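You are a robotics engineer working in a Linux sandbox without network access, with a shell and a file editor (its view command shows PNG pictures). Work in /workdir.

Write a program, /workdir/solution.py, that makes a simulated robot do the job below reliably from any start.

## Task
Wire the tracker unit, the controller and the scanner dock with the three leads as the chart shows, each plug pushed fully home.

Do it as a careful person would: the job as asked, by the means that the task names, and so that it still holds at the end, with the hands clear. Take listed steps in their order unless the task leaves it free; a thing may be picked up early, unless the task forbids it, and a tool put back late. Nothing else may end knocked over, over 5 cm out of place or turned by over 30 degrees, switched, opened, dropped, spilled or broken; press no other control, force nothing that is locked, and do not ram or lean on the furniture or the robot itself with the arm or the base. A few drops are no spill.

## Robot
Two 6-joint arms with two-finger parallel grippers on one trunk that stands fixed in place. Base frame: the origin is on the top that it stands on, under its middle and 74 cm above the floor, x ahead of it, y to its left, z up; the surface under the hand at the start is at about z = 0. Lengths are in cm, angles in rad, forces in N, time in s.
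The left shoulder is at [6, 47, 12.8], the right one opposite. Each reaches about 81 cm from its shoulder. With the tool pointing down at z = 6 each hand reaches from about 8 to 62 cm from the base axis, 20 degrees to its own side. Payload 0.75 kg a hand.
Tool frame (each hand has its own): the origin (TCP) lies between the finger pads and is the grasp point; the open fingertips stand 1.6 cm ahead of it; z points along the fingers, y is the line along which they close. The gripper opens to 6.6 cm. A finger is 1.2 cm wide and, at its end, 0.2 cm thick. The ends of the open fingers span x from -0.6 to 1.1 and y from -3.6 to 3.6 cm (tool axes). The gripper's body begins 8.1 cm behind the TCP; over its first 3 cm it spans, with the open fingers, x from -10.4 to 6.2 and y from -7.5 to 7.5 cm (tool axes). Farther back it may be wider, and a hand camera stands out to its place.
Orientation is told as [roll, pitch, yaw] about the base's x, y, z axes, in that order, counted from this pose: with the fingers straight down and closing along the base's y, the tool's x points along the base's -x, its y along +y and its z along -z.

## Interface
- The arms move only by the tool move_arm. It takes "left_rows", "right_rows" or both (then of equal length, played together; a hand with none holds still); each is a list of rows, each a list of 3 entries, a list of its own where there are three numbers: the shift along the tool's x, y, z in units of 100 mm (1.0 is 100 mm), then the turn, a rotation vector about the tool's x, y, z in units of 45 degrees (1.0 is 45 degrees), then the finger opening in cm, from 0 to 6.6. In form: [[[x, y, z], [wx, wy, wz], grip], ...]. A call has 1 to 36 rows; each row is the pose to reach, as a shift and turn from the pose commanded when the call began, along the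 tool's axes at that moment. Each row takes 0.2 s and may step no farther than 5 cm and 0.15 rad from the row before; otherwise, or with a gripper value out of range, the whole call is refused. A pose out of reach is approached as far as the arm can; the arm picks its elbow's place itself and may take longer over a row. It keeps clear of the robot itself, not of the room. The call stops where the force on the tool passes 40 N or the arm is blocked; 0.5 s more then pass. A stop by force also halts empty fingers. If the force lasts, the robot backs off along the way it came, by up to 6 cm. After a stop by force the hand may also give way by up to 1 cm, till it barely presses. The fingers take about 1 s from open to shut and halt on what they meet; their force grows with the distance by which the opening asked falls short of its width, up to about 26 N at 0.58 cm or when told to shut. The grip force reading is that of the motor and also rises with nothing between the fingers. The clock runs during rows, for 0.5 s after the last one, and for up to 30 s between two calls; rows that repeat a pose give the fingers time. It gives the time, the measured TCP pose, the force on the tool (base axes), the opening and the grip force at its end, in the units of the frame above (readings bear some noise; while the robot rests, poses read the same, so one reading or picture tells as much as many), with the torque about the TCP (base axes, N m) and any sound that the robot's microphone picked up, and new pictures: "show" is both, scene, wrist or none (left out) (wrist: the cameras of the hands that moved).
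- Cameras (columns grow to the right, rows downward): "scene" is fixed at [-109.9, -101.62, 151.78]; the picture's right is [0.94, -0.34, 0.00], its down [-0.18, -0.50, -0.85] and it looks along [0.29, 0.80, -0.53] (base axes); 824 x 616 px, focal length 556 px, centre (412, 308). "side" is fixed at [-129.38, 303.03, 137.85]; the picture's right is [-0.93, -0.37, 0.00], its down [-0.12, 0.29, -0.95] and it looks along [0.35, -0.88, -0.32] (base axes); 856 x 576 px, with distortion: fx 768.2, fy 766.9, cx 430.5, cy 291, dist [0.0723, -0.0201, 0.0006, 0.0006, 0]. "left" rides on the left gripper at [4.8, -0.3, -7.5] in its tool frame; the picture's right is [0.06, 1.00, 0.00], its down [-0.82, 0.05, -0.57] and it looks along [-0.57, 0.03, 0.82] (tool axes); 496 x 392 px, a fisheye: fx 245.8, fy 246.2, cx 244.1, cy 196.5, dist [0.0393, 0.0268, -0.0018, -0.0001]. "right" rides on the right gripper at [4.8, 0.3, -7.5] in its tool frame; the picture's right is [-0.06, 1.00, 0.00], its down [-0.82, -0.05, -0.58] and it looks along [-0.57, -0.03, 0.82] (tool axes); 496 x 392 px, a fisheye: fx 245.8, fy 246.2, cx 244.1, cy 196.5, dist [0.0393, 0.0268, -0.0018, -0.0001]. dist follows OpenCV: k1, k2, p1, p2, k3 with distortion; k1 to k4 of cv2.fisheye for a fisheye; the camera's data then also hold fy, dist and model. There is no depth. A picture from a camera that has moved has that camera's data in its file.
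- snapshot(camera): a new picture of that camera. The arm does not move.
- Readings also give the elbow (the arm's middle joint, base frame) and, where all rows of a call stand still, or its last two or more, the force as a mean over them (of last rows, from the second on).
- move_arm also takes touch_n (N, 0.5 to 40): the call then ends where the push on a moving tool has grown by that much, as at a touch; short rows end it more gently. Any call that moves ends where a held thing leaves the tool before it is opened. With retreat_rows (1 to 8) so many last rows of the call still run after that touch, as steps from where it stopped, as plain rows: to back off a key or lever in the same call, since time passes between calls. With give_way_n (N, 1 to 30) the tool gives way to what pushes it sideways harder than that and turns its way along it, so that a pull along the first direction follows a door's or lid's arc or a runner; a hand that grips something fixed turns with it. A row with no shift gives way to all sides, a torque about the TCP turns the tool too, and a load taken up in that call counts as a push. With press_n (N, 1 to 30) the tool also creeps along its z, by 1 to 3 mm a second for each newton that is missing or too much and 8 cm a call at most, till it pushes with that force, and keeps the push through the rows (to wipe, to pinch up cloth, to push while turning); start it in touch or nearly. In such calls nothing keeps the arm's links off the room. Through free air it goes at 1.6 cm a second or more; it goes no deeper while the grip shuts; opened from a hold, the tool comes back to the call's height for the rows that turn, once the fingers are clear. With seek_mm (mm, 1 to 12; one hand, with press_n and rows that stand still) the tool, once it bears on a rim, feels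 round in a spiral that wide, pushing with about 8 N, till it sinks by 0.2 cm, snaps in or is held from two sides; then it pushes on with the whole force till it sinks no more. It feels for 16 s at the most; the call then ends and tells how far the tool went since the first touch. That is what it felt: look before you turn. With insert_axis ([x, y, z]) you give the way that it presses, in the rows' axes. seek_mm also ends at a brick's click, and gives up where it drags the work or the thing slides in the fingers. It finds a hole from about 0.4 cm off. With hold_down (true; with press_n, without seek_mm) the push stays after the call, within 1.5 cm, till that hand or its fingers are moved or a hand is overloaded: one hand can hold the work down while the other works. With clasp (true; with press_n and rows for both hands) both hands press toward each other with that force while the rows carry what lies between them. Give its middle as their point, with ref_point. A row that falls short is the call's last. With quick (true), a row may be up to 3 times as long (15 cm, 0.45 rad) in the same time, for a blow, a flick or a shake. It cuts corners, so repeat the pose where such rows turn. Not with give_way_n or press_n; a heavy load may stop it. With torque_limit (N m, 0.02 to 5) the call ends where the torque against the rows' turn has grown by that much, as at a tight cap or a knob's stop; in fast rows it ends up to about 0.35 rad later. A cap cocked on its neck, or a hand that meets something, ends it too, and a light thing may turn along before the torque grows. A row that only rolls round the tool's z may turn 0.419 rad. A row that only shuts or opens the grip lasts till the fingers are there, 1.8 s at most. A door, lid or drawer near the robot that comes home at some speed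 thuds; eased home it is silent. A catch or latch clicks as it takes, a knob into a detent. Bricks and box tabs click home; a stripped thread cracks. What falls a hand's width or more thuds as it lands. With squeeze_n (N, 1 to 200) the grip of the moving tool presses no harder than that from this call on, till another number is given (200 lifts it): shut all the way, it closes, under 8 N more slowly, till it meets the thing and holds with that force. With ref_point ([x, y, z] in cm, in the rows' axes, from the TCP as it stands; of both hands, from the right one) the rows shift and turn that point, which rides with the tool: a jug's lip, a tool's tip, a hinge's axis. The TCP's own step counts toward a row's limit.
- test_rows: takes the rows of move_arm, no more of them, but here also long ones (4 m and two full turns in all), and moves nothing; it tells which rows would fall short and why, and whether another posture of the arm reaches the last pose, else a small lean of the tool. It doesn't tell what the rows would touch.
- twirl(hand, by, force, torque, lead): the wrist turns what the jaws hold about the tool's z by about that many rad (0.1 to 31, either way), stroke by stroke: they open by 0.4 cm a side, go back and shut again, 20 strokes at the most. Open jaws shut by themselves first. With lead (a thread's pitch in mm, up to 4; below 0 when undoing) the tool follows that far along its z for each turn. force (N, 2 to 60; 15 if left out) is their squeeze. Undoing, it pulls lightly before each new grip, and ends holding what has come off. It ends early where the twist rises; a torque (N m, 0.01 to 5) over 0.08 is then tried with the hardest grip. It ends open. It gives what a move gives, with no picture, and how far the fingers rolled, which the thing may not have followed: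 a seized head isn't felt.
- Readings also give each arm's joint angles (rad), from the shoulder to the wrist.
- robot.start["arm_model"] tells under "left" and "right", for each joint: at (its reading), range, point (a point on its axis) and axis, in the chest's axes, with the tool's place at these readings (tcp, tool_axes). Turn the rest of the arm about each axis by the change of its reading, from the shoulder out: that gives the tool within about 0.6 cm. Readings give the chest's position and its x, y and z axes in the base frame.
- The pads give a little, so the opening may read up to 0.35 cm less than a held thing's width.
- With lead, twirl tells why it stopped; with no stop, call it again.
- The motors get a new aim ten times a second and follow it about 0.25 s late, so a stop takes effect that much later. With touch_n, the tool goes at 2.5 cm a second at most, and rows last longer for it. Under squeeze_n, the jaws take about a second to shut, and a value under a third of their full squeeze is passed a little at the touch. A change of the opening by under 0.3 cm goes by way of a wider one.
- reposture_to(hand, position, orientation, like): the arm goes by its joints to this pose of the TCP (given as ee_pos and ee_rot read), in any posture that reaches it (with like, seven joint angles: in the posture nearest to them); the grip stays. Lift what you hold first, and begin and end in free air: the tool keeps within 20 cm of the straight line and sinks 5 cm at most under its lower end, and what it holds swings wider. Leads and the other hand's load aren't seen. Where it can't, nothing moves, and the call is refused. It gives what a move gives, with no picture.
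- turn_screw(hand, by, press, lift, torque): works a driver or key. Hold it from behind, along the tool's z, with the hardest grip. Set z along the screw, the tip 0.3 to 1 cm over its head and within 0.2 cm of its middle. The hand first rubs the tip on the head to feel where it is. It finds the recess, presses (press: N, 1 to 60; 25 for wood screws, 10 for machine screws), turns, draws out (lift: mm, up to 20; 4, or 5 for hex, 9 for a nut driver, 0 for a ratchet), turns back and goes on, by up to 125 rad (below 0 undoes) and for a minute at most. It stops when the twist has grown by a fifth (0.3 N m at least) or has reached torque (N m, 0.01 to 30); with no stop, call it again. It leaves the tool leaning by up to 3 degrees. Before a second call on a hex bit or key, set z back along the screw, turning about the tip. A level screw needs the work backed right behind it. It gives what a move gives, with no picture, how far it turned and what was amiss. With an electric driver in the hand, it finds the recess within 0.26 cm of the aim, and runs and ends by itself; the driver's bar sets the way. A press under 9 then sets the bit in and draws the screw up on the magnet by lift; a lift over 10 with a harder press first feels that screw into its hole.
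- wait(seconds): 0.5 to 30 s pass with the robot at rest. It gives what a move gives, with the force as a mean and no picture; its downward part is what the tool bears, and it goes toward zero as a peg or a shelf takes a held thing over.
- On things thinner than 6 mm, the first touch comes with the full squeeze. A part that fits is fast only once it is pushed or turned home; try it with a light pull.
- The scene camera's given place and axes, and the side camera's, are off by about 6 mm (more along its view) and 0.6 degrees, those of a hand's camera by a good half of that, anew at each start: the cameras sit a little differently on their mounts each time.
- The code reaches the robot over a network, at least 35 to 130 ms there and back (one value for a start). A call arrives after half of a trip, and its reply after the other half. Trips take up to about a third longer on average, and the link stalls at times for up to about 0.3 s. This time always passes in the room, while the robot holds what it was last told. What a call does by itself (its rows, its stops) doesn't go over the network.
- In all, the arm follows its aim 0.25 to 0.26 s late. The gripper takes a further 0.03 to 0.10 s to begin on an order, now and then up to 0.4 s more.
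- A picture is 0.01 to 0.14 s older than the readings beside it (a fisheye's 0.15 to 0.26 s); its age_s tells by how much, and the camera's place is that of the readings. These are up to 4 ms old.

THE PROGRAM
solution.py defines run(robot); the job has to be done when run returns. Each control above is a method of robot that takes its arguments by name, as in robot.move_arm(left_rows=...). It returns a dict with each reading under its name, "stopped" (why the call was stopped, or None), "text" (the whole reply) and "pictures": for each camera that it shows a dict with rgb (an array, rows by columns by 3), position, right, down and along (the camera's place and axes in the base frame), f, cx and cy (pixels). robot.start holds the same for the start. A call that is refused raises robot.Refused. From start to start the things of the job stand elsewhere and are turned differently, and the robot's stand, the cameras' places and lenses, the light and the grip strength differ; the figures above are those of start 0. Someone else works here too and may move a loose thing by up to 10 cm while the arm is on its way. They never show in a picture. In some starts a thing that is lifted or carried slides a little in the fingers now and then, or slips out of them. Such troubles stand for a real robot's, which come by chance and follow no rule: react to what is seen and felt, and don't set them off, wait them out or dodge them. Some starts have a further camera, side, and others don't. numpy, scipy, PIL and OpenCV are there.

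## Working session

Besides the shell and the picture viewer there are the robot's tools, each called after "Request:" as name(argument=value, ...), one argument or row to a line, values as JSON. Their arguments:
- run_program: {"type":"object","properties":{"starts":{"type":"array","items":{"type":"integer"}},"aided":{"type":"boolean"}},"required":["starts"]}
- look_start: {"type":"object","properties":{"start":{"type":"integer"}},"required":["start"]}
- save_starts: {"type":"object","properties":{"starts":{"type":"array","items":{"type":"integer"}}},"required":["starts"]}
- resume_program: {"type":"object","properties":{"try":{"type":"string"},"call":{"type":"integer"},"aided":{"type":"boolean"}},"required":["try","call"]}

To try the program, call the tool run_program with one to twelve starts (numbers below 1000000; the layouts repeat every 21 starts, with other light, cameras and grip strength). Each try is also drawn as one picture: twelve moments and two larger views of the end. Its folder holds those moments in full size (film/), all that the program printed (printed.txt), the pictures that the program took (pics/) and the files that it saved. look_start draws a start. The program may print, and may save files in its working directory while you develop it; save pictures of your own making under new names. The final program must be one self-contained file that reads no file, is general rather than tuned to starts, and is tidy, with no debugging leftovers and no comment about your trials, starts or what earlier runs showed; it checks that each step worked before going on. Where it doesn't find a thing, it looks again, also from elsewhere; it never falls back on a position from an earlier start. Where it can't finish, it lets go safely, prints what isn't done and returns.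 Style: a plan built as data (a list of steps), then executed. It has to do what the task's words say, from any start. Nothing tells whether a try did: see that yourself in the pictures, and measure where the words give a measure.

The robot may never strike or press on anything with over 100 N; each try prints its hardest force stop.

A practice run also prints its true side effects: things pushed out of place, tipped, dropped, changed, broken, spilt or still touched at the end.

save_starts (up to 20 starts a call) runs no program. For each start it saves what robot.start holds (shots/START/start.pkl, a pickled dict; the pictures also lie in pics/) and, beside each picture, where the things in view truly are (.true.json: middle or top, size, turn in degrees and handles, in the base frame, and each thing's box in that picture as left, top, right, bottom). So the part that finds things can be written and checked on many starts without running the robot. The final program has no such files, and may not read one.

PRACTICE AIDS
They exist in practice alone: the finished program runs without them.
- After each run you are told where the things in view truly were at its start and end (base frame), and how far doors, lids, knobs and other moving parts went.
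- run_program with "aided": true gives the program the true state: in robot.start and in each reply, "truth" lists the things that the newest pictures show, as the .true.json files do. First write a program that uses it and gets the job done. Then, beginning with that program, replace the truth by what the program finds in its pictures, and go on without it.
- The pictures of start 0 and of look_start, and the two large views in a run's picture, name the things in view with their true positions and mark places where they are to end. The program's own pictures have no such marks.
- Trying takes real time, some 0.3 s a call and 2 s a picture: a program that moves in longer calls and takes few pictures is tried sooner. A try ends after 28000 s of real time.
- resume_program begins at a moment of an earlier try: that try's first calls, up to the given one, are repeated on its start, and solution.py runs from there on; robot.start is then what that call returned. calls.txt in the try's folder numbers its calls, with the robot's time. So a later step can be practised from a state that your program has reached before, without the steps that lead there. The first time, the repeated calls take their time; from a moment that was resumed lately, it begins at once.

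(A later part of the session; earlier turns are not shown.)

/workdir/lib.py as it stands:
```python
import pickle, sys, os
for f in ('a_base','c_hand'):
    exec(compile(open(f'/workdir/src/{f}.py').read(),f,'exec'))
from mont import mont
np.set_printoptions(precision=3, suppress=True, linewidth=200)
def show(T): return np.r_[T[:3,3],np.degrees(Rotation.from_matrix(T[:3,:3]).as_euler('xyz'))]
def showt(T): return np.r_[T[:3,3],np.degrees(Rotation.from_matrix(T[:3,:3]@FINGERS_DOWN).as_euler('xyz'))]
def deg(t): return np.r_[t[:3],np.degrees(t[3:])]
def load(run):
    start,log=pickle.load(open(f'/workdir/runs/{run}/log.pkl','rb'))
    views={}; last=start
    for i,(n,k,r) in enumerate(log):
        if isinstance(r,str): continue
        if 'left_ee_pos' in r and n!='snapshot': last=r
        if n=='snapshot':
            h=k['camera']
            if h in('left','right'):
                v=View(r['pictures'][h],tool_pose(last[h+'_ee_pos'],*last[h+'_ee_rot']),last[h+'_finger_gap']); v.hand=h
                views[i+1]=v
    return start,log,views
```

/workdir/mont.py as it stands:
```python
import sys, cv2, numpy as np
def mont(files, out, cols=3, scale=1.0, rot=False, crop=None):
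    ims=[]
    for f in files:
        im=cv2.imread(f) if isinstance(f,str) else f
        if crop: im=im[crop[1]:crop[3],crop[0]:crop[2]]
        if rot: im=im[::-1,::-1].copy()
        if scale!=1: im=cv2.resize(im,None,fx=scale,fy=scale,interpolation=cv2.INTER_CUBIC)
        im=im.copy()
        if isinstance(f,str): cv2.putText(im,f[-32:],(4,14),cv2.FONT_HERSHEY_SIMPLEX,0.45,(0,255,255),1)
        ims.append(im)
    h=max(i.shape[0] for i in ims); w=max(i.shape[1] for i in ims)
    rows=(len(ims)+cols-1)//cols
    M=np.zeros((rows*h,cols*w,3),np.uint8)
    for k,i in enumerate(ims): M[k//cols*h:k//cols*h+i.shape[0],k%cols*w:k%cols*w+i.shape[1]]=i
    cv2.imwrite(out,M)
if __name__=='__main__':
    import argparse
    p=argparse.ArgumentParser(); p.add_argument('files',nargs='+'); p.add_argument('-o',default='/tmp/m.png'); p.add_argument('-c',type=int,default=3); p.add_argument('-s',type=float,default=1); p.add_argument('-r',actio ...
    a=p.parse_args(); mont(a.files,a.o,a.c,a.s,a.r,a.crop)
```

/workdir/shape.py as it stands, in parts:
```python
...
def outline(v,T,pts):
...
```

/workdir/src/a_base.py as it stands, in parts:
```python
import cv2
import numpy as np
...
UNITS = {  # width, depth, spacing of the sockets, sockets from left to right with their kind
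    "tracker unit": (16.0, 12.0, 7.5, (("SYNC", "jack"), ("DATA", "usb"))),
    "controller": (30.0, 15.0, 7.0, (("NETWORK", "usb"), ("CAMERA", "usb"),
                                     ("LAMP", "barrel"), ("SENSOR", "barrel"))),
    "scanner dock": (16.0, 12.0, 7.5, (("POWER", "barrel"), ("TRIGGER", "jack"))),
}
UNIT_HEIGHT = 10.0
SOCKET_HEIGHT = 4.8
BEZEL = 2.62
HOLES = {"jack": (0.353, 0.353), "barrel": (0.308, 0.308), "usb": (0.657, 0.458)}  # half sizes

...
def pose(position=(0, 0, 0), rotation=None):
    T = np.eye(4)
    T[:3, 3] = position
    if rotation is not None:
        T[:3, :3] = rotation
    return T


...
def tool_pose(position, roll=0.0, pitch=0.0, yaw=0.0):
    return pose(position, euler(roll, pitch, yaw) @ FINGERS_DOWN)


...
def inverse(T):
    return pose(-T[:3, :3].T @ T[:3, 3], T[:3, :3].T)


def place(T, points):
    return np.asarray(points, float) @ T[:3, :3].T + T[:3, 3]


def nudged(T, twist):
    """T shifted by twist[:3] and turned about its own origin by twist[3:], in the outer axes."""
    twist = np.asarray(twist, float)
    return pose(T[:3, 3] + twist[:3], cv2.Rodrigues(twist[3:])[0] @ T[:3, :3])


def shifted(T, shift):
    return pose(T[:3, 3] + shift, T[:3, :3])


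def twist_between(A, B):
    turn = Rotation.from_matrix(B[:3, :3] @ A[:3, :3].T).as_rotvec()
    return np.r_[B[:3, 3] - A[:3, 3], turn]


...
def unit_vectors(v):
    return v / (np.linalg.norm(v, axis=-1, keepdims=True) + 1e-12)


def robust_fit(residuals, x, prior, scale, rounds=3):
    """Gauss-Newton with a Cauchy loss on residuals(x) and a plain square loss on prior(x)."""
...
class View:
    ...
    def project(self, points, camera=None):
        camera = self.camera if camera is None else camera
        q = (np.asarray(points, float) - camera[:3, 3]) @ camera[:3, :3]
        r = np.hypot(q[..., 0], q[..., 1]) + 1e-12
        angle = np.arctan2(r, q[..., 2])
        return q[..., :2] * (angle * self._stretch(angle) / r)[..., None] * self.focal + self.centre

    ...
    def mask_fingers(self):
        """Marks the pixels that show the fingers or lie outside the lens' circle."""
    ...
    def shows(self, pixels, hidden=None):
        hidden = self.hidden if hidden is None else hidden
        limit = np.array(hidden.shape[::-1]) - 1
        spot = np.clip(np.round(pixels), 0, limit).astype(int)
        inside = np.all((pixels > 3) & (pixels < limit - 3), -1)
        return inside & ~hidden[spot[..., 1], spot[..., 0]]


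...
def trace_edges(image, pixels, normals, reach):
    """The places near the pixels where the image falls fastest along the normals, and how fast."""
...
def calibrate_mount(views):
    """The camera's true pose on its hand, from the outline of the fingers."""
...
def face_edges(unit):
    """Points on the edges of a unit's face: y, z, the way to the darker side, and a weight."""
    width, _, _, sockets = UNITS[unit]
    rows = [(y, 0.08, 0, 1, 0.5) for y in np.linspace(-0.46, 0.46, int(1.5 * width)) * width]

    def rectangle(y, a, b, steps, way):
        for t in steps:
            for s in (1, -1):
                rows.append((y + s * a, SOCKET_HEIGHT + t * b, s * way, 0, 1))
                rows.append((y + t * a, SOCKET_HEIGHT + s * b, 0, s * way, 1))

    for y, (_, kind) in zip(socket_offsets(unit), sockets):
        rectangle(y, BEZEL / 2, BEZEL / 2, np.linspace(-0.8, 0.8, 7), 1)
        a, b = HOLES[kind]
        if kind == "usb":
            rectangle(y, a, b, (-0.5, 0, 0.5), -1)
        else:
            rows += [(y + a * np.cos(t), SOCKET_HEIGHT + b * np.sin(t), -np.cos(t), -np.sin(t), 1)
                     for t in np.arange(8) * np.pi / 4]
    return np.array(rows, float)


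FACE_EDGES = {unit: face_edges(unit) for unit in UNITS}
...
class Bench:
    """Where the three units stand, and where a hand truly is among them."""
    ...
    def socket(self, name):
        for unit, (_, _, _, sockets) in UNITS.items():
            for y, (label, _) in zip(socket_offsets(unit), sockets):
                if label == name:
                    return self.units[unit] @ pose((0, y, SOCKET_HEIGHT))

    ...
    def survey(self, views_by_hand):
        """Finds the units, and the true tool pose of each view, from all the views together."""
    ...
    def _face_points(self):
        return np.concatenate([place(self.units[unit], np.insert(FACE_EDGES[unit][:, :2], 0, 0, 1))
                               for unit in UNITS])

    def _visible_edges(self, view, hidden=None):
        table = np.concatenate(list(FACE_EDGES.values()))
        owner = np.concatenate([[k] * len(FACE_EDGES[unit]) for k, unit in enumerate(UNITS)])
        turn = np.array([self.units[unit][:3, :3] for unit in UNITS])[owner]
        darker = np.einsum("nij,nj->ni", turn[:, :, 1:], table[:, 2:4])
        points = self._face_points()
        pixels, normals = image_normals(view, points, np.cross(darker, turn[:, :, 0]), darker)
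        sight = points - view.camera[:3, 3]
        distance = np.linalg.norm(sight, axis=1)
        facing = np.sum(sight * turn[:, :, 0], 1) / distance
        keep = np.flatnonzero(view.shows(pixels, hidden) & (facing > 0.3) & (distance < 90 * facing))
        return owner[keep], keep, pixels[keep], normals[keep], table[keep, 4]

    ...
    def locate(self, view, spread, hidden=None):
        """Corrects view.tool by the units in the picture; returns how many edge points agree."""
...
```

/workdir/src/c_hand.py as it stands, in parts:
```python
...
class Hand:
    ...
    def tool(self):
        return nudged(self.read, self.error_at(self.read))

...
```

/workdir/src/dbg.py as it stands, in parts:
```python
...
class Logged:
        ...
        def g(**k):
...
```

```bash
cd /workdir && python3 - <<'EOF'
s=open('src/a_base.py').read()
s=s.replace('SOCKET_HEIGHT = 4.8','SOCKET_HEIGHT = 5.0').replace('BEZEL = 2.62','BEZEL = 2.6')
s=s.replace('{"jack": (0.353, 0.353), "barrel": (0.308, 0.308), "usb": (0.657, 0.458)}','{"jack": (0.36, 0.36), "barrel": (0.32, 0.32), "usb": (0.665, 0.465)}')
s=s.replace("""Points on the edges of a unit's face: y, z, the way to the darker side, and a weight.""","""Points on the edges of a unit's face: x, y, z, the way to the darker side, a weight.""")
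s=s.replace("rows = [(y, 0.08, 0, 1, 0.5) for","rows = [(0.12, y, 0.19, 0, 1, 0.5) for")
s=s.replace("rows.append((y + s * a,","rows.append((0, y + s * a,").replace("rows.append((y + t * a,","rows.append((0, y + t * a,")
s=s.replace("rows += [(y + a * np.cos(t)","rows += [(0, y + a * np.cos(t)")
s=s.replace("""        return np.concatenate([place(self.units[unit], np.insert(FACE_EDGES[unit][:, :2], 0, 0, 1))
                               for unit in UNITS])""","""        return np.concatenate([place(self.units[unit], FACE_EDGES[unit][:, :3]) for unit in UNITS])""")
s=s.replace("table[:, 2:4])","table[:, 3:5])").replace("table[keep, 4]","table[keep, 5]")
open('src/a_base.py','w').write(s)
EOF
cat > src/b_plug.py <<'EOF'
# ------------------------------------------------------------------------------------- plugs

def rings(*profile):
    """Points on a body of revolution about x, from (x, radius) pairs."""
    angles = np.arange(32) * np.pi / 16
    return np.array([(x, r * np.cos(a), r * np.sin(a)) for x, r in profile for a in angles])


def chamfered(*profile):
    """Corners of a bar along x, from (x, half width, half height, chamfer) sections."""
    return np.array([(x, sy * (w - c * k), sz * (h - c * (1 - k))) for x, w, h, c in profile
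                     for sy in (1, -1) for sz in (1, -1) for k in (0, 1)])


# A plug's origin is the middle of the front of its body, which lies on the socket when home.
ROUND_BODY = rings((0, 0.735), (-0.03, 0.752), (-0.65, 0.8), (-2.1, 0.8), (-2.76, 0.762), (-3, 0.615))
SQUARE_BODY = chamfered((0, 0.86, 0.76, 0.22), (-0.04, 0.9, 0.8, 0.22), (-2.815, 0.9, 0.8, 0.22),
                        (-3, 0.72, 0.62, 0.22))
BOOT = rings((-3, 0.5), (-4.2, 0.38))
Lead = namedtuple("Lead", "kind tint body pin length")
LEADS = {  # tint: the mix of red, green and blue in which the lead stands out
    "yellow": Lead("jack", (0, 1, -1), ROUND_BODY, rings((0, 0.33), (3.0, 0.33)), 3.0),
    "green": Lead("barrel", (-0.7, 1, -0.3), ROUND_BODY, rings((0, 0.29), (1.0, 0.29)), 1.0),
    "blue": Lead("usb", (-0.7, -0.3, 1), SQUARE_BODY, chamfered((0, 0.62, 0.42, 0), (1.3, 0.62, 0.42, 0)), 1.3),
}
MIDDLE = pose((-1.5, 0, 0))
PLUG_RADIUS = 0.8


def covered(view, T, *parts, margin=2):
    """The pixels that these convex parts of a plug cover."""
    mask = np.zeros(view.hidden.shape, np.uint8)
    for part in parts:
        hull = cv2.convexHull(np.round(view.project(place(T, part))).astype(np.int32))
        cv2.fillConvexPoly(mask, hull, 1)
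    return cv2.dilate(mask, np.ones((2 * margin + 1,) * 2, np.uint8)) > 0


def silhouette(view, T, body):
    """Points along the outline of a plug's body, with their pixels and outward normals."""
    pixels = view.project(place(T, body))
    corners = cv2.convexHull(pixels.astype(np.float32), returnPoints=False)[:, 0]
    following = np.roll(corners, -1)
    sides = pixels[following] - pixels[corners]
    run = np.r_[0, np.cumsum(np.linalg.norm(sides, axis=1))]
    where = np.interp(np.linspace(0, run[-1], 80, endpoint=False), run, np.arange(len(run)))
    k, share = where.astype(int), (where % 1)[:, None]
    points = body[corners[k]] * (1 - share) + body[following[k]] * share
    spots = pixels[corners[k]] + sides[k] * share
    normals = unit_vectors(sides[k, ::-1] * [1, -1])
    normals *= np.sign(np.sum(normals * (spots - pixels.mean(0)), 1))[:, None]
    return points, spots, normals


def fit_plug(view, colour, guess, spread, reaches=(8, 5, 3, 2, 2), hidden=None):
    """Fits a plug's body to its outline. spread tells how sure the guess is, along and about the
    plug's own axes. Returns the pose and the share of the outline that agrees with it."""
    lead = LEADS[colour]
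    image = view.smooth @ np.array(lead.tint, np.float32)
    hidden = view.hidden if hidden is None else hidden
    x = np.zeros(6)

    def moved(v):
        return guess @ MIDDLE @ nudged(np.eye(4), v) @ inverse(MIDDLE)

    for reach in reaches:
        points, pixels, normals = silhouette(view, moved(x), lead.body)
        boot = covered(view, moved(x), BOOT, margin=1)
        seen = view.shows(pixels, hidden | boot)
        found, strength = trace_edges(image, pixels, normals, reach)
        keep = seen & (strength > 2.5)
        if keep.sum() < 20:
            return guess, 0.0

        def misfits(v):
            return np.sum((view.project(place(moved(v), points)) - found) * normals, 1)[keep] / 0.4

        x = robust_fit(misfits, x, lambda v: v / spread, reach / 1.5)
    return moved(x), np.sum(np.abs(misfits(x)) < 1.8) / max(seen.sum(), 55)


EOF
sed -i 's/^import cv2$/from collections import namedtuple\n\nimport cv2/' src/a_base.py; sed -i "s/('a_base','c_hand')/('a_base','b_plug','c_hand')/" lib.py
cat >> lib.py <<'EOF'
def resurvey(views):
    ks=sorted(views); G=[[views[k] for k in ks[:3]],[views[k] for k in ks[3:6]]]; mounts={}
    for vs in G:
        mounts[vs[0].hand]=calibrate_mount(vs)
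    for v in views.values(): v.mount=mounts[v.hand]; v.mask_fingers()
    b=Bench(); b.survey(G); return b,G
def draw(v,pts,c=None,S=4,size=120):
    P=[v.project(p) for p in pts]
    if c is None: c=P[0].mean(0).astype(int)
    im=cv2.resize(cv2.getRectSubPix(v.rgb[...,::-1].copy(),(size,size),(float(c[0])-.5,float(c[1])-.5)),None,fx=S,fy=S,interpolation=cv2.INTER_CUBIC)
    for p,col in zip(P,[(0,0,255),(255,255,0),(255,0,255),(0,255,0)]*3):
        for q in p: cv2.circle(im,tuple(np.round((q-c+size/2+.5)*S-.5).astype(int)),1,col,-1)
    return im
EOF
cat > t7.py <<'EOF'
from lib import *
import time
start,log,views=load('008_start5'); b,G=resurvey(views)
err={g[0].hand:twist_between(g[1].read,g[1].tool) for g in G}
K=tool_pose((0,0,0),0,-0.3); K=shifted(K,np.array([-1.7,0,0.0])-place(K,(0.3,0,0.95)))
ims=[]
for col,sock,ks in (('blue','DATA',(27,29,31,35,39,41,43,45,47,49,51)),('yellow','TRIGGER',(68,70,72,76,80,82,84,86,88)),('green','SENSOR',(110,112,114,118,122,124,126,128,130))):
    print(col); hold=inverse(K)
    for k in ks:
        v=views[k]; v.tool=nudged(v.read,err[v.hand]); t=time.time()
        T,q=fit_plug(v,col,v.tool@inverse(K),np.array([.5,.15,.5,.03,.2,.05]),hidden=np.zeros_like(v.hidden)); t=time.time()-t
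        hold=inverse(v.tool)@T; L=LEADS[col]
        n=b.locate(v,np.array([.3]*3+[.015]*3),v.hidden|covered(v,T,L.body,L.pin,BOOT))
        if n: err[v.hand]=twist_between(v.read,v.tool)
        T=v.tool@hold
        print(k,n,'%.2f'%q,'inhand',show(K@hold),'tip',show(inverse(b.socket(sock))@T@pose((L.length,0,0))) if abs(T[2,3]-5)<1.5 else show(T))
        if k in(43,45,80,82,126,128): ims.append(draw(v,[place(T,silhouette(v,T,L.body)[0]),place(T,L.pin[len(L.pin)//2:]),b._face_points()],size=150))
print(t)
mont(ims,'/tmp/a.png',3,1,True)
EOF
python3 t7.py
```

```text
blue
27 57 0.39 inhand [ -0.381  -0.231   0.602   3.107 -16.97   -3.928] tip [ 24.686  34.345   1.918   2.524 -16.995 -22.063]
29 51 0.47 inhand [-0.074 -0.159 -0.064 -2.234 -8.712 -2.838] tip [ 24.88   34.608   2.03   -2.55   -7.85  -20.462]
31 83 0.48 inhand [-0.279 -0.069 -1.47  -2.352 23.075 -1.446] tip [ -2.304   1.472  -1.995  -2.246  23.499 -20.107]
35 81 0.83 inhand [-0.395  0.001 -0.771 -0.044  5.675 -0.251] tip [-2.297 -0.104 -1.023 -0.239  5.505 -0.656]
39 63 0.84 inhand [-0.295  0.004 -0.873 -0.388  9.131 -0.011] tip [-0.784  0.021 -0.925 -0.785  8.491 -0.194]
41 57 0.81 inhand [-0.237  0.015 -0.871 -0.258  9.181  0.338] tip [-0.376  0.388 -1.036 -0.503  8.625  0.084]
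43 53 0.83 inhand [-0.244 -0.001 -0.836 -1.456  7.805  0.089] tip [ 0.069  0.412 -1.102 -1.562  7.426 -0.181]
45 53 0.84 inhand [-0.256  0.003 -0.815 -0.941  7.234  0.081] tip [ 0.366  0.441 -1.22  -0.738  7.327 -0.047]
47 55 0.59 inhand [-0.092 -0.01  -0.846 -2.148  8.44   0.037] tip [ 0.506  0.375 -1.512 -1.977  9.42  -0.059]
49 52 0.78 inhand [-0.377  0.02  -0.814  0.601  8.009  0.429] tip [27.078 33.335  3.453  1.185  9.749  0.756]
51 55 0.96 inhand [-0.506  0.015 -0.662  0.257  2.891  0.427] tip [26.955 33.268  3.407  1.04   5.328  0.489]
yellow
68 46 0.99 inhand [ 0.285  0.001 -0.126 -0.663 -3.88   0.043] tip [ 21.942 -21.32    0.759  -1.925  -3.387  -1.439]
70 44 1.00 inhand [ 0.279  0.004 -0.129 -0.695 -3.533  0.077] tip [ 21.775 -21.216   2.129  -0.776  -1.949  -0.442]
72 54 1.00 inhand [ 0.278  0.005 -0.121 -0.635 -3.558  0.079] tip [-4.133  8.097  0.031 -1.268 -1.599 -1.215]
76 38 0.99 inhand [ 0.277  0.006 -0.114 -0.523 -3.861  0.166] tip [-1.631  0.18   0.432 -0.245 -2.287  0.097]
80 31 1.00 inhand [ 0.277  0.004 -0.11  -0.443 -4.016  0.086] tip [-0.155 -0.234 -0.071 -0.396 -3.473 -0.281]
82 30 0.99 inhand [ 0.274  0.007 -0.111 -0.467 -3.863  0.149] tip [ 0.017 -0.094 -0.32  -1.05  -2.944  0.167]
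84 35 0.94 inhand [ 0.242 -0.007 -0.012 -0.667 -6.334 -0.272] tip [-0.044 -0.014 -0.493 -1.44  -4.379  0.144]
86 33 0.96 inhand [  0.115   0.002   0.215   0.863 -11.556  -0.022] tip [-0.07  -0.019 -0.524 -0.679 -8.364  0.882]
88 34 0.99 inhand [ -0.099   0.009   0.42   -0.859 -19.576   0.171] tip [ -0.124  -0.013  -0.445  -2.777 -14.574   1.439]
green
110 38 0.94 inhand [-0.073 -0.05  -0.311 -2.069 -3.157 -1.531] tip [ 20.151  -3.682   0.8    -2.523  -2.439 -21.392]
112 39 0.79 inhand [-0.002 -0.04  -0.374 -0.122 -5.185 -0.862] tip [ 19.938  -3.83    1.401  -0.427  -4.455 -20.915]
114 63 0.85 inhand [-0.024 -0.034 -0.371 -0.018 -3.922 -0.675] tip [ -7.872   0.959  -0.175  -0.575  -2.398 -20.282]
118 121 0.73 inhand [ 0.016 -0.019 -0.359 -0.363 -6.008 -0.418] tip [-2.053  0.089 -0.071  0.225 -4.28  -0.153]
122 117 0.70 inhand [ 0.02  -0.012 -0.37  -0.327 -5.841 -0.205] tip [-0.574  0.14  -0.263  0.056 -6.427 -0.282]
124 109 0.69 inhand [-0.016 -0.01  -0.351  2.162 -4.883 -0.141] tip [-0.09   0.159 -0.258  2.382 -5.407 -0.189]
126 106 0.67 inhand [ 0.005 -0.012 -0.358  1.37  -5.586 -0.166] tip [ 0.055  0.308 -0.277  1.578 -5.883  0.064]
128 107 0.69 inhand [-0.007 -0.014 -0.353  0.713 -5.295 -0.231] tip [ 0.044  0.458 -0.287  0.83  -5.335  0.432]
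130 106 0.67 inhand [-0.006 -0.011 -0.35   2.199 -5.552 -0.163] tip [ 0.049  0.648 -0.353  2.204 -5.266  0.972]
0.047298431396484375
```

View /tmp/a.png

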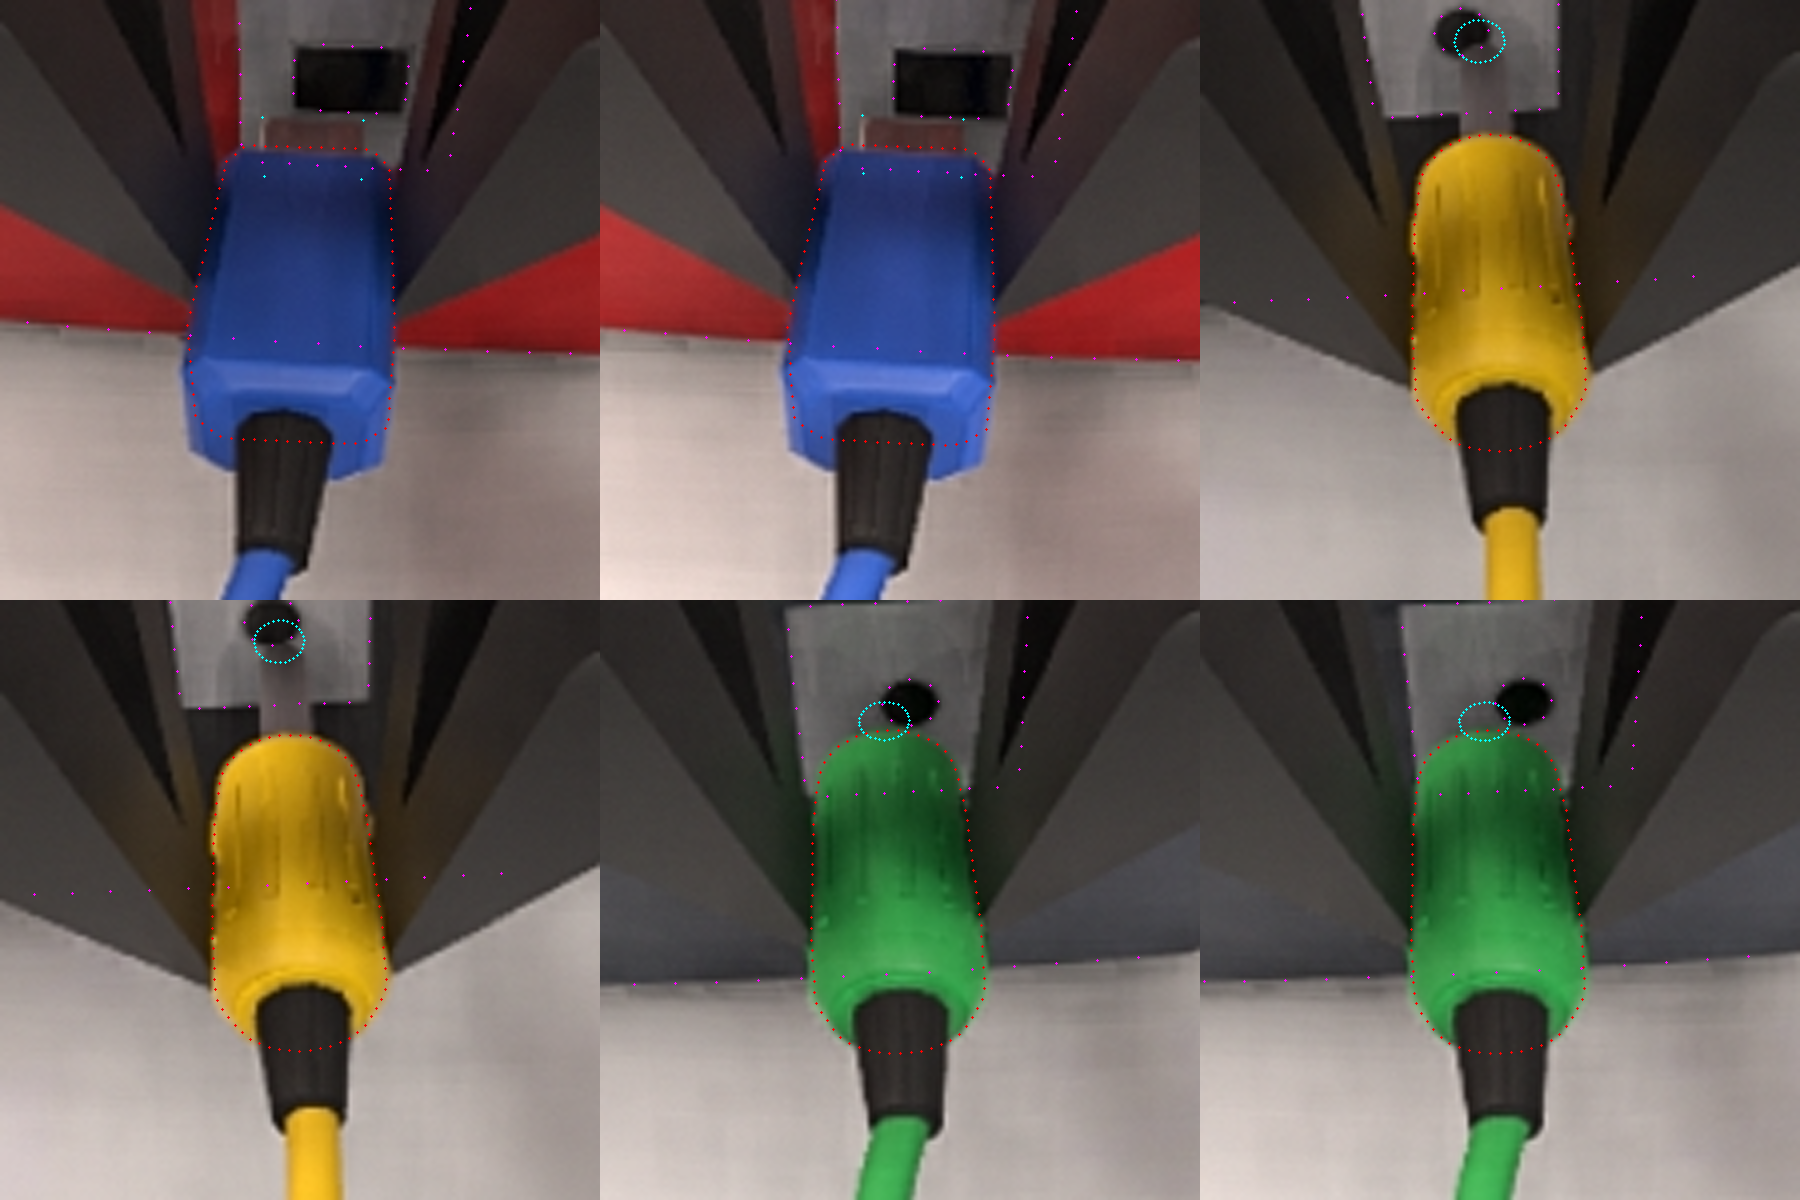

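```bash
cd /workdir && python3 - <<'EOF'
s=open('src/b_plug.py').read()
a=s.index('def fit_plug')
s=s[:a]+'''def purity(rgb, colour):
    """How much like the lead's colour each pixel is, whatever the light: about 0 on grey."""
    tint = np.array(LEADS[colour].tint, np.float32)
    return (rgb @ tint) / (rgb @ np.maximum(tint, 0) + 12)


MODE=[1,1.5]
def fit_plug(view, colour, guess, spread, hidden=None):
    """Fits a plug's body to its outline. spread tells how sure the guess is, along and about the
    plug's own axes. Returns the pose and the share of the outline that agrees with it."""
    lead = LEADS[colour]
    hidden = view.hidden if hidden is None else hidden
    image, x = 100 * purity(view.smooth, colour), np.zeros(6)

    def moved(v):
        return guess @ MIDDLE @ nudged(np.eye(4), v) @ inverse(MIDDLE)

    for reach in (16, 12, 8, 5, 3, 1.5, 1.5):
        if reach < 2:
            own = unit_vectors(np.median(view.smooth[covered(view, moved(x), lead.body, margin=0)], 0))
            foreign = np.linalg.norm(view.smooth - (view.smooth @ own)[..., None] * own, axis=2)
            image = MODE[0]*view.smooth @ np.array(lead.tint, np.float32) - MODE[1]*foreign
        points, pixels, normals = silhouette(view, moved(x), lead.body)
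        seen = view.shows(pixels, hidden | covered(view, moved(x), BOOT, margin=1))
        found, strength = trace_edges(image, pixels, normals, reach)
        keep = seen & (strength > 3)
        if keep.sum() < 20:
            return guess, 0.0
        weight = np.sqrt(np.clip(strength / np.percentile(strength[keep], 70), 0, 1))

        def misfits(v):
            off = np.sum((view.project(place(moved(v), points)) - found) * normals, 1)
            return (off * weight)[keep] / 0.4

        x = robust_fit(misfits, x, lambda v: v / spread, reach)
    return moved(x), np.sum(np.abs(misfits(x)) < 1.8) / max(seen.sum(), 55)


'''
open('src/b_plug.py','w').write(s)
s=open('t7.py').read()
s=s.replace("ims=[]","ims=[]; MODE[:]=eval(sys.argv[1])")
open('t7.py','w').write(s)
EOF
for m in "1,0" "1,1.5" "0,1"; do echo == $m; python3 t7.py $m | cut -c1-140; done
```

```text
== 1,0
blue
27 57 0.44 inhand [ -0.4    -0.264   0.715   2.488 -21.213  -4.989] tip [ 24.658  34.321   2.031   1.89  -21.248 -23.078]
29 51 0.51 inhand [ -0.726  -0.214   0.432   1.598 -21.484  -5.221] tip [ 24.25   34.753   2.535   1.226 -20.636 -22.757]
31 76 0.56 inhand [ -0.708  -0.118   0.173  -0.801 -19.08   -2.889] tip [ -2.689   1.514   0.586  -0.706 -18.67  -21.627]
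35 75 0.58 inhand [ -0.676  -0.057   0.087  -0.655 -17.174  -1.585] tip [ -2.629  -0.182   0.348  -0.855 -17.342  -1.933]
39 63 1.00 inhand [-0.558 -0.003 -0.552 -0.113 -2.171 -0.38 ] tip [-1.038  0.009 -0.351 -0.502 -2.812 -0.485]
41 52 0.70 inhand [-0.442 -0.033 -0.495 -1.005 -2.    -0.864] tip [-0.572  0.316 -0.41  -1.228 -2.586 -1.067]
43 51 0.94 inhand [-0.587 -0.038 -0.451 -0.293 -4.106 -1.093] tip [-0.278  0.347 -0.444 -0.418 -4.532 -1.367]
45 49 0.59 inhand [ -0.621  -0.14   -0.069   0.011 -10.841  -3.251] tip [ -0.049   0.202  -0.041   0.122 -10.935  -3.512]
47 50 0.51 inhand [ 0.087 -0.039 -0.562 -1.824  3.225 -0.214] tip [ 0.701  0.337 -1.114 -1.657  4.164 -0.335]
49 37 0.32 inhand [ -0.319  -0.187   1.481   1.045 -44.485  -4.782] tip [  0.027  -0.007   1.608   1.762 -42.721  -5.621]
51 55 1.00 inhand [-0.576  0.01  -0.557  0.231 -1.551  0.324] tip [ 0.052  0.244 -1.505  1.013  0.892 -0.332]
yellow
68 46 0.98 inhand [ 0.247  0.002 -0.114  0.006 -2.556  0.062] tip [ 21.904 -21.318   0.772  -1.254  -2.064  -1.449]
70 44 0.95 inhand [ 0.243  0.004 -0.117 -0.283 -2.231  0.091] tip [ 21.739 -21.215   2.143  -0.364  -0.646  -0.43 ]
72 55 0.98 inhand [ 0.247  0.005 -0.112 -0.471 -2.295  0.111] tip [-4.163  8.098 -0.025 -1.103 -0.333 -1.198]
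76 39 0.98 inhand [ 0.242  0.009 -0.103  0.181 -2.566  0.22 ] tip [-1.663  0.185  0.375  0.46  -0.985  0.158]
80 32 0.98 inhand [ 0.24   0.007 -0.1   -0.083 -2.66   0.141] tip [-0.176 -0.23  -0.136 -0.021 -2.042 -0.191]
82 30 0.98 inhand [ 0.243  0.009 -0.103 -0.037 -2.631  0.193] tip [-0.007 -0.09  -0.378 -0.607 -1.665  0.202]
84 35 1.00 inhand [ 0.221 -0.007 -0.008 -0.434 -5.401 -0.239] tip [-0.062 -0.013 -0.538 -1.205 -3.43   0.158]
86 33 0.99 inhand [  0.121   0.001   0.208   0.094 -11.517  -0.043] tip [-0.063 -0.02  -0.533 -1.45  -8.319  0.857]
88 34 1.00 inhand [ -0.096   0.008   0.414  -1.386 -18.87    0.229] tip [ -0.113  -0.012  -0.487  -3.294 -13.864   1.47 ]
green
110 38 1.00 inhand [-0.087 -0.049 -0.308  1.814 -2.544 -1.486] tip [ 20.138  -3.676   0.804   1.359  -1.824 -21.354]
112 39 0.96 inhand [-0.039 -0.037 -0.36  -0.624 -3.773 -0.784] tip [ 19.904  -3.814   1.415  -0.928  -3.042 -20.845]
114 63 0.97 inhand [-0.038 -0.032 -0.365 -0.224 -3.438 -0.646] tip [ -7.884   0.965  -0.177  -0.78   -1.914 -20.258]
118 121 1.00 inhand [-0.034 -0.019 -0.343 -0.296 -4.121 -0.42 ] tip [-2.1    0.089 -0.086  0.289 -2.393 -0.136]
122 118 0.97 inhand [-0.036 -0.014 -0.349 -0.441 -3.792 -0.27 ] tip [-0.628  0.134 -0.278 -0.053 -4.377 -0.325]
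124 109 0.99 inhand [-0.053 -0.014 -0.341 -0.54  -3.352 -0.283] tip [-0.125  0.153 -0.274 -0.319 -3.876 -0.325]
126 106 0.96 inhand [-0.037 -0.015 -0.346 -0.573 -3.82  -0.3  ] tip [ 0.016  0.302 -0.296 -0.365 -4.117 -0.064]
128 107 0.96 inhand [-0.043 -0.015 -0.345 -0.544 -3.688 -0.256] tip [ 0.011  0.456 -0.306 -0.427 -3.728  0.41 ]
130 106 0.91 inhand [-0.053 -0.013 -0.337 -0.651 -3.486 -0.246] tip [ 0.005  0.643 -0.376 -0.646 -3.2    0.89 ]
0.10017228126525879
== 1,1.5
blue
27 57 0.52 inhand [ -0.398  -0.232   0.765   1.003 -23.28   -4.325] tip [ 24.669  34.351   2.081   0.396 -23.308 -22.39 ]
29 50 0.58 inhand [ -0.675  -0.179   0.475   0.546 -22.424  -4.25 ] tip [ 24.31   34.771   2.578   0.18  -21.555 -21.784]
31 76 0.72 inhand [ -0.758  -0.109   0.207  -0.231 -19.043  -2.839] tip [ -2.732   1.54    0.619  -0.137 -18.632 -21.577]
35 75 0.76 inhand [ -0.753  -0.084   0.144  -0.391 -17.918  -2.288] tip [ -2.712  -0.223   0.421  -0.59  -18.089  -2.634]
39 63 1.00 inhand [-0.568 -0.005 -0.566  0.285 -0.915 -0.404] tip [-1.047  0.007 -0.394 -0.103 -1.557 -0.518]
41 51 0.76 inhand [-0.536 -0.071 -0.136 -0.267 -9.993 -1.785] tip [ -0.692   0.258   0.128  -0.479 -10.586  -1.953]
43 51 0.80 inhand [-0.602 -0.052 -0.383  0.134 -5.37  -1.458] tip [-0.305  0.321 -0.342 -0.01  -5.847 -1.753]
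45 47 0.54 inhand [ -0.914  -0.251   0.542   1.886 -24.914  -6.537] tip [ -0.458   0.027   0.875   1.989 -25.078  -6.852]
47 39 0.59 inhand [ -0.332  -0.219   1.03    1.895 -26.974  -4.093] tip [  0.165   0.07    1.151   2.012 -26.141  -4.293]
49 36 0.48 inhand [ -0.386  -0.154   1.509  -0.44  -41.987  -3.317] tip [  0.007   0.052   1.591   0.325 -40.21   -4.152]
51 55 1.00 inhand [-0.579  0.007 -0.583  0.172 -0.077  0.276] tip [26.887 33.259  3.488  0.955  2.369  0.305]
yellow
68 46 0.85 inhand [ 0.053 -0.01  -0.062  0.029  3.774 -0.62 ] tip [ 21.711 -21.323   0.825  -1.24    4.249  -2.27 ]
70 46 0.92 inhand [ 0.006 -0.011 -0.022 -0.315  4.437 -0.522] tip [ 21.508 -21.23    2.236  -0.416   5.957  -1.046]
72 55 0.88 inhand [-0.022 -0.012 -0.019  1.49   4.33  -0.412] tip [-4.449  8.057 -0.269  0.838  6.259 -1.79 ]
76 43 0.83 inhand [-0.017  0.084  0.06  -0.337  2.623  2.003] tip [-1.923  0.354  0.277  0.002  4.239  1.976]
80 32 0.82 inhand [0.01  0.08  0.038 0.089 2.413 1.934] tip [-0.413 -0.06  -0.257  0.188  2.863  1.711]
82 31 0.82 inhand [ 0.034  0.08   0.031 -0.153  1.783  1.977] tip [-0.242  0.077 -0.461 -0.693  2.559  1.986]
84 38 0.86 inhand [-0.031  0.061  0.137  0.203  1.068  1.383] tip [-0.303  0.135 -0.724 -0.541  2.957  1.749]
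86 36 0.91 inhand [-0.107  0.065  0.291  0.983 -2.721  1.349] tip [-0.25   0.103 -0.9   -0.466  0.384  2.11 ]
88 36 0.84 inhand [ -0.18    0.065   0.415   0.672 -11.59    1.295] tip [-0.122  0.088 -0.858 -1.091 -6.637  2.365]
green
110 38 0.88 inhand [-0.096 -0.046 -0.305 -0.541 -1.102 -1.564] tip [ 20.13   -3.675   0.802  -0.961  -0.416 -21.395]
112 39 0.97 inhand [-0.073 -0.024 -0.338  0.189 -1.485 -0.547] tip [ 19.875  -3.794   1.434  -0.086  -0.773 -20.586]
114 63 1.00 inhand [-0.201 -0.022 -0.268 -0.319  0.778 -0.562] tip [ -8.031   1.03   -0.15   -0.87    2.303 -20.21 ]
118 123 0.97 inhand [-0.194 -0.025 -0.309 -0.77   1.678 -0.658] tip [-2.26   0.079 -0.15  -0.19   3.409 -0.314]
122 119 0.97 inhand [-0.174 -0.018 -0.283 -0.688  0.583 -0.438] tip [-0.763  0.127 -0.289 -0.299  0.001 -0.464]
124 109 0.96 inhand [-0.126 -0.02  -0.322 -1.067 -0.214 -0.431] tip [-0.195  0.144 -0.31  -0.845 -0.738 -0.461]
126 105 0.93 inhand [-0.101 -0.017 -0.336 -0.881 -0.738 -0.366] tip [-0.046  0.3   -0.34  -0.673 -1.034 -0.119]
128 108 0.92 inhand [-0.081 -0.026 -0.347 -0.923 -1.16  -0.634] tip [-0.025  0.438 -0.353 -0.805 -1.199  0.038]
130 106 0.96 inhand [-0.135 -0.028 -0.317 -1.445  0.208 -0.651] tip [-0.075  0.62  -0.42  -1.442  0.493  0.485]
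0.0953514575958252
== 0,1
blue
27 57 0.38 inhand [ -0.466  -0.268   0.83    1.736 -24.53   -5.333] tip [ 24.593  34.339   2.146   1.125 -24.568 -23.384]
29 50 0.47 inhand [ -0.667  -0.181   0.449   1.319 -21.426  -4.32 ] tip [ 24.317  34.767   2.553   0.955 -20.558 -21.86 ]
31 76 0.68 inhand [ -0.799  -0.134   0.245  -0.018 -19.539  -3.442] tip [ -2.787   1.519   0.667   0.072 -19.128 -22.18 ]
35 75 0.76 inhand [ -0.77   -0.086   0.146  -0.151 -17.953  -2.372] tip [ -2.729  -0.227   0.423  -0.349 -18.123  -2.718]
39 63 0.94 inhand [-0.569 -0.009 -0.576  0.241 -0.401 -0.474] tip [-1.048  0.001 -0.416 -0.146 -1.043 -0.592]
41 49 0.69 inhand [ -0.566  -0.094  -0.036   0.155 -11.905  -2.342] tip [ -0.733   0.224   0.271  -0.048 -12.503  -2.503]
43 50 0.67 inhand [-0.603 -0.05  -0.386  0.462 -5.261 -1.43 ] tip [-0.306  0.324 -0.347  0.316 -5.742 -1.725]
45 47 0.44 inhand [ -0.949  -0.265   0.602   2.155 -26.437  -6.969] tip [ -0.509   0.006   0.966   2.261 -26.6    -7.288]
47 40 0.47 inhand [ -0.086  -0.193   0.807   0.009 -21.434  -3.186] tip [  0.46    0.112   0.808   0.137 -20.586  -3.376]
49 36 0.42 inhand [ -0.423  -0.164   1.511  -0.054 -40.532  -3.406] tip [ -0.008   0.04    1.568   0.692 -38.753  -4.214]
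51 55 0.94 inhand [-0.576  0.005 -0.591  0.254  0.164  0.215] tip [26.889 33.258  3.48   1.035  2.612  0.248]
yellow
68 46 0.77 inhand [-0.134 -0.009  0.014 -1.109  8.022 -0.452] tip [ 21.524 -21.315   0.903  -2.387   8.501  -2.198]
70 46 0.82 inhand [-0.134 -0.013  0.039 -0.046  7.699 -0.525] tip [ 21.37  -21.229   2.301  -0.147   9.219  -1.054]
72 54 0.80 inhand [-0.152  0.038  0.179  1.331  4.016  0.773] tip [-4.568  8.175 -0.053  0.719  5.949 -0.596]
76 43 0.80 inhand [-0.157  0.09   0.165 -0.596  4.964  2.088] tip [-2.072  0.364  0.263 -0.253  6.577  2.076]
80 32 0.85 inhand [-0.168  0.094  0.161 -0.128  5.469  2.157] tip [-0.603 -0.034 -0.292 -0.027  5.917  1.94 ]
82 33 0.88 inhand [-0.174  0.093  0.166 -0.336  5.599  2.176] tip [-0.454  0.098 -0.526 -0.873  6.413  2.172]
84 38 0.88 inhand [-0.17   0.077  0.226 -0.093  3.692  1.616] tip [-0.451  0.161 -0.768 -0.83   5.593  1.947]
86 36 0.91 inhand [-0.196  0.086  0.391 -0.721 -1.034  1.827] tip [-0.336  0.148 -0.885 -2.145  2.086  2.543]
88 36 0.82 inhand [-0.331  0.095  0.517  0.124 -6.84   2.161] tip [-0.247  0.157 -0.994 -1.552 -1.863  3.08 ]
green
110 38 0.76 inhand [-0.191 -0.043 -0.263 -0.341  2.28  -1.285] tip [ 20.041  -3.64    0.845  -0.759   2.968 -21.14 ]
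112 39 0.92 inhand [-0.11  -0.022 -0.322  0.154  0.082 -0.465] tip [ 19.84   -3.779   1.451  -0.12    0.794 -20.511]
114 63 0.85 inhand [-0.234 -0.021 -0.248 -0.562  1.446 -0.568] tip [ -8.062   1.041  -0.141  -1.114   2.971 -20.223]
118 123 0.95 inhand [-0.239 -0.027 -0.302 -1.215  3.139 -0.684] tip [-2.307  0.076 -0.167 -0.635  4.871 -0.326]
122 119 0.88 inhand [-0.212 -0.015 -0.263 -0.658  1.625 -0.332] tip [-0.801  0.132 -0.288 -0.27   1.042 -0.351]
124 111 0.91 inhand [-0.168 -0.023 -0.311 -1.299  1.521 -0.411] tip [-0.237  0.144 -0.33  -1.082  1.003 -0.441]
126 105 0.89 inhand [-0.155 -0.016 -0.318 -1.163  1.288 -0.211] tip [-0.1    0.303 -0.357 -0.956  0.991  0.044]
128 109 0.86 inhand [-0.139 -0.026 -0.328 -1.436  0.981 -0.507] tip [-0.083  0.439 -0.371 -1.318  0.941  0.169]
130 106 0.79 inhand [-0.211 -0.014 -0.273 -1.626  2.31  -0.188] tip [-0.153  0.64  -0.413 -1.62   2.596  0.949]
0.104522705078125
```

```bash
cd /workdir && cat > t8.py <<'EOF'
from lib import *
start,log,views=load('008_start5')
ims=[]
for col,k in (('blue',29),('blue',45),('yellow',82),('green',126)):
    v=views[k]; t=v.smooth@np.array(LEADS[col].tint,np.float32)
    ims+=[v.rgb[...,::-1],cv2.cvtColor(np.clip(40+t*1.3,0,255).astype(np.uint8),cv2.COLOR_GRAY2BGR),cv2.cvtColor(np.clip(40+purity(v.smooth,col)*250,0,255).astype(np.uint8),cv2.COLOR_GRAY2BGR)]
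mont(ims,'/tmp/a.png',6,3.2,True,(200,85,300,230))
EOF
python3 t8.py
```

```text
(no output)
```

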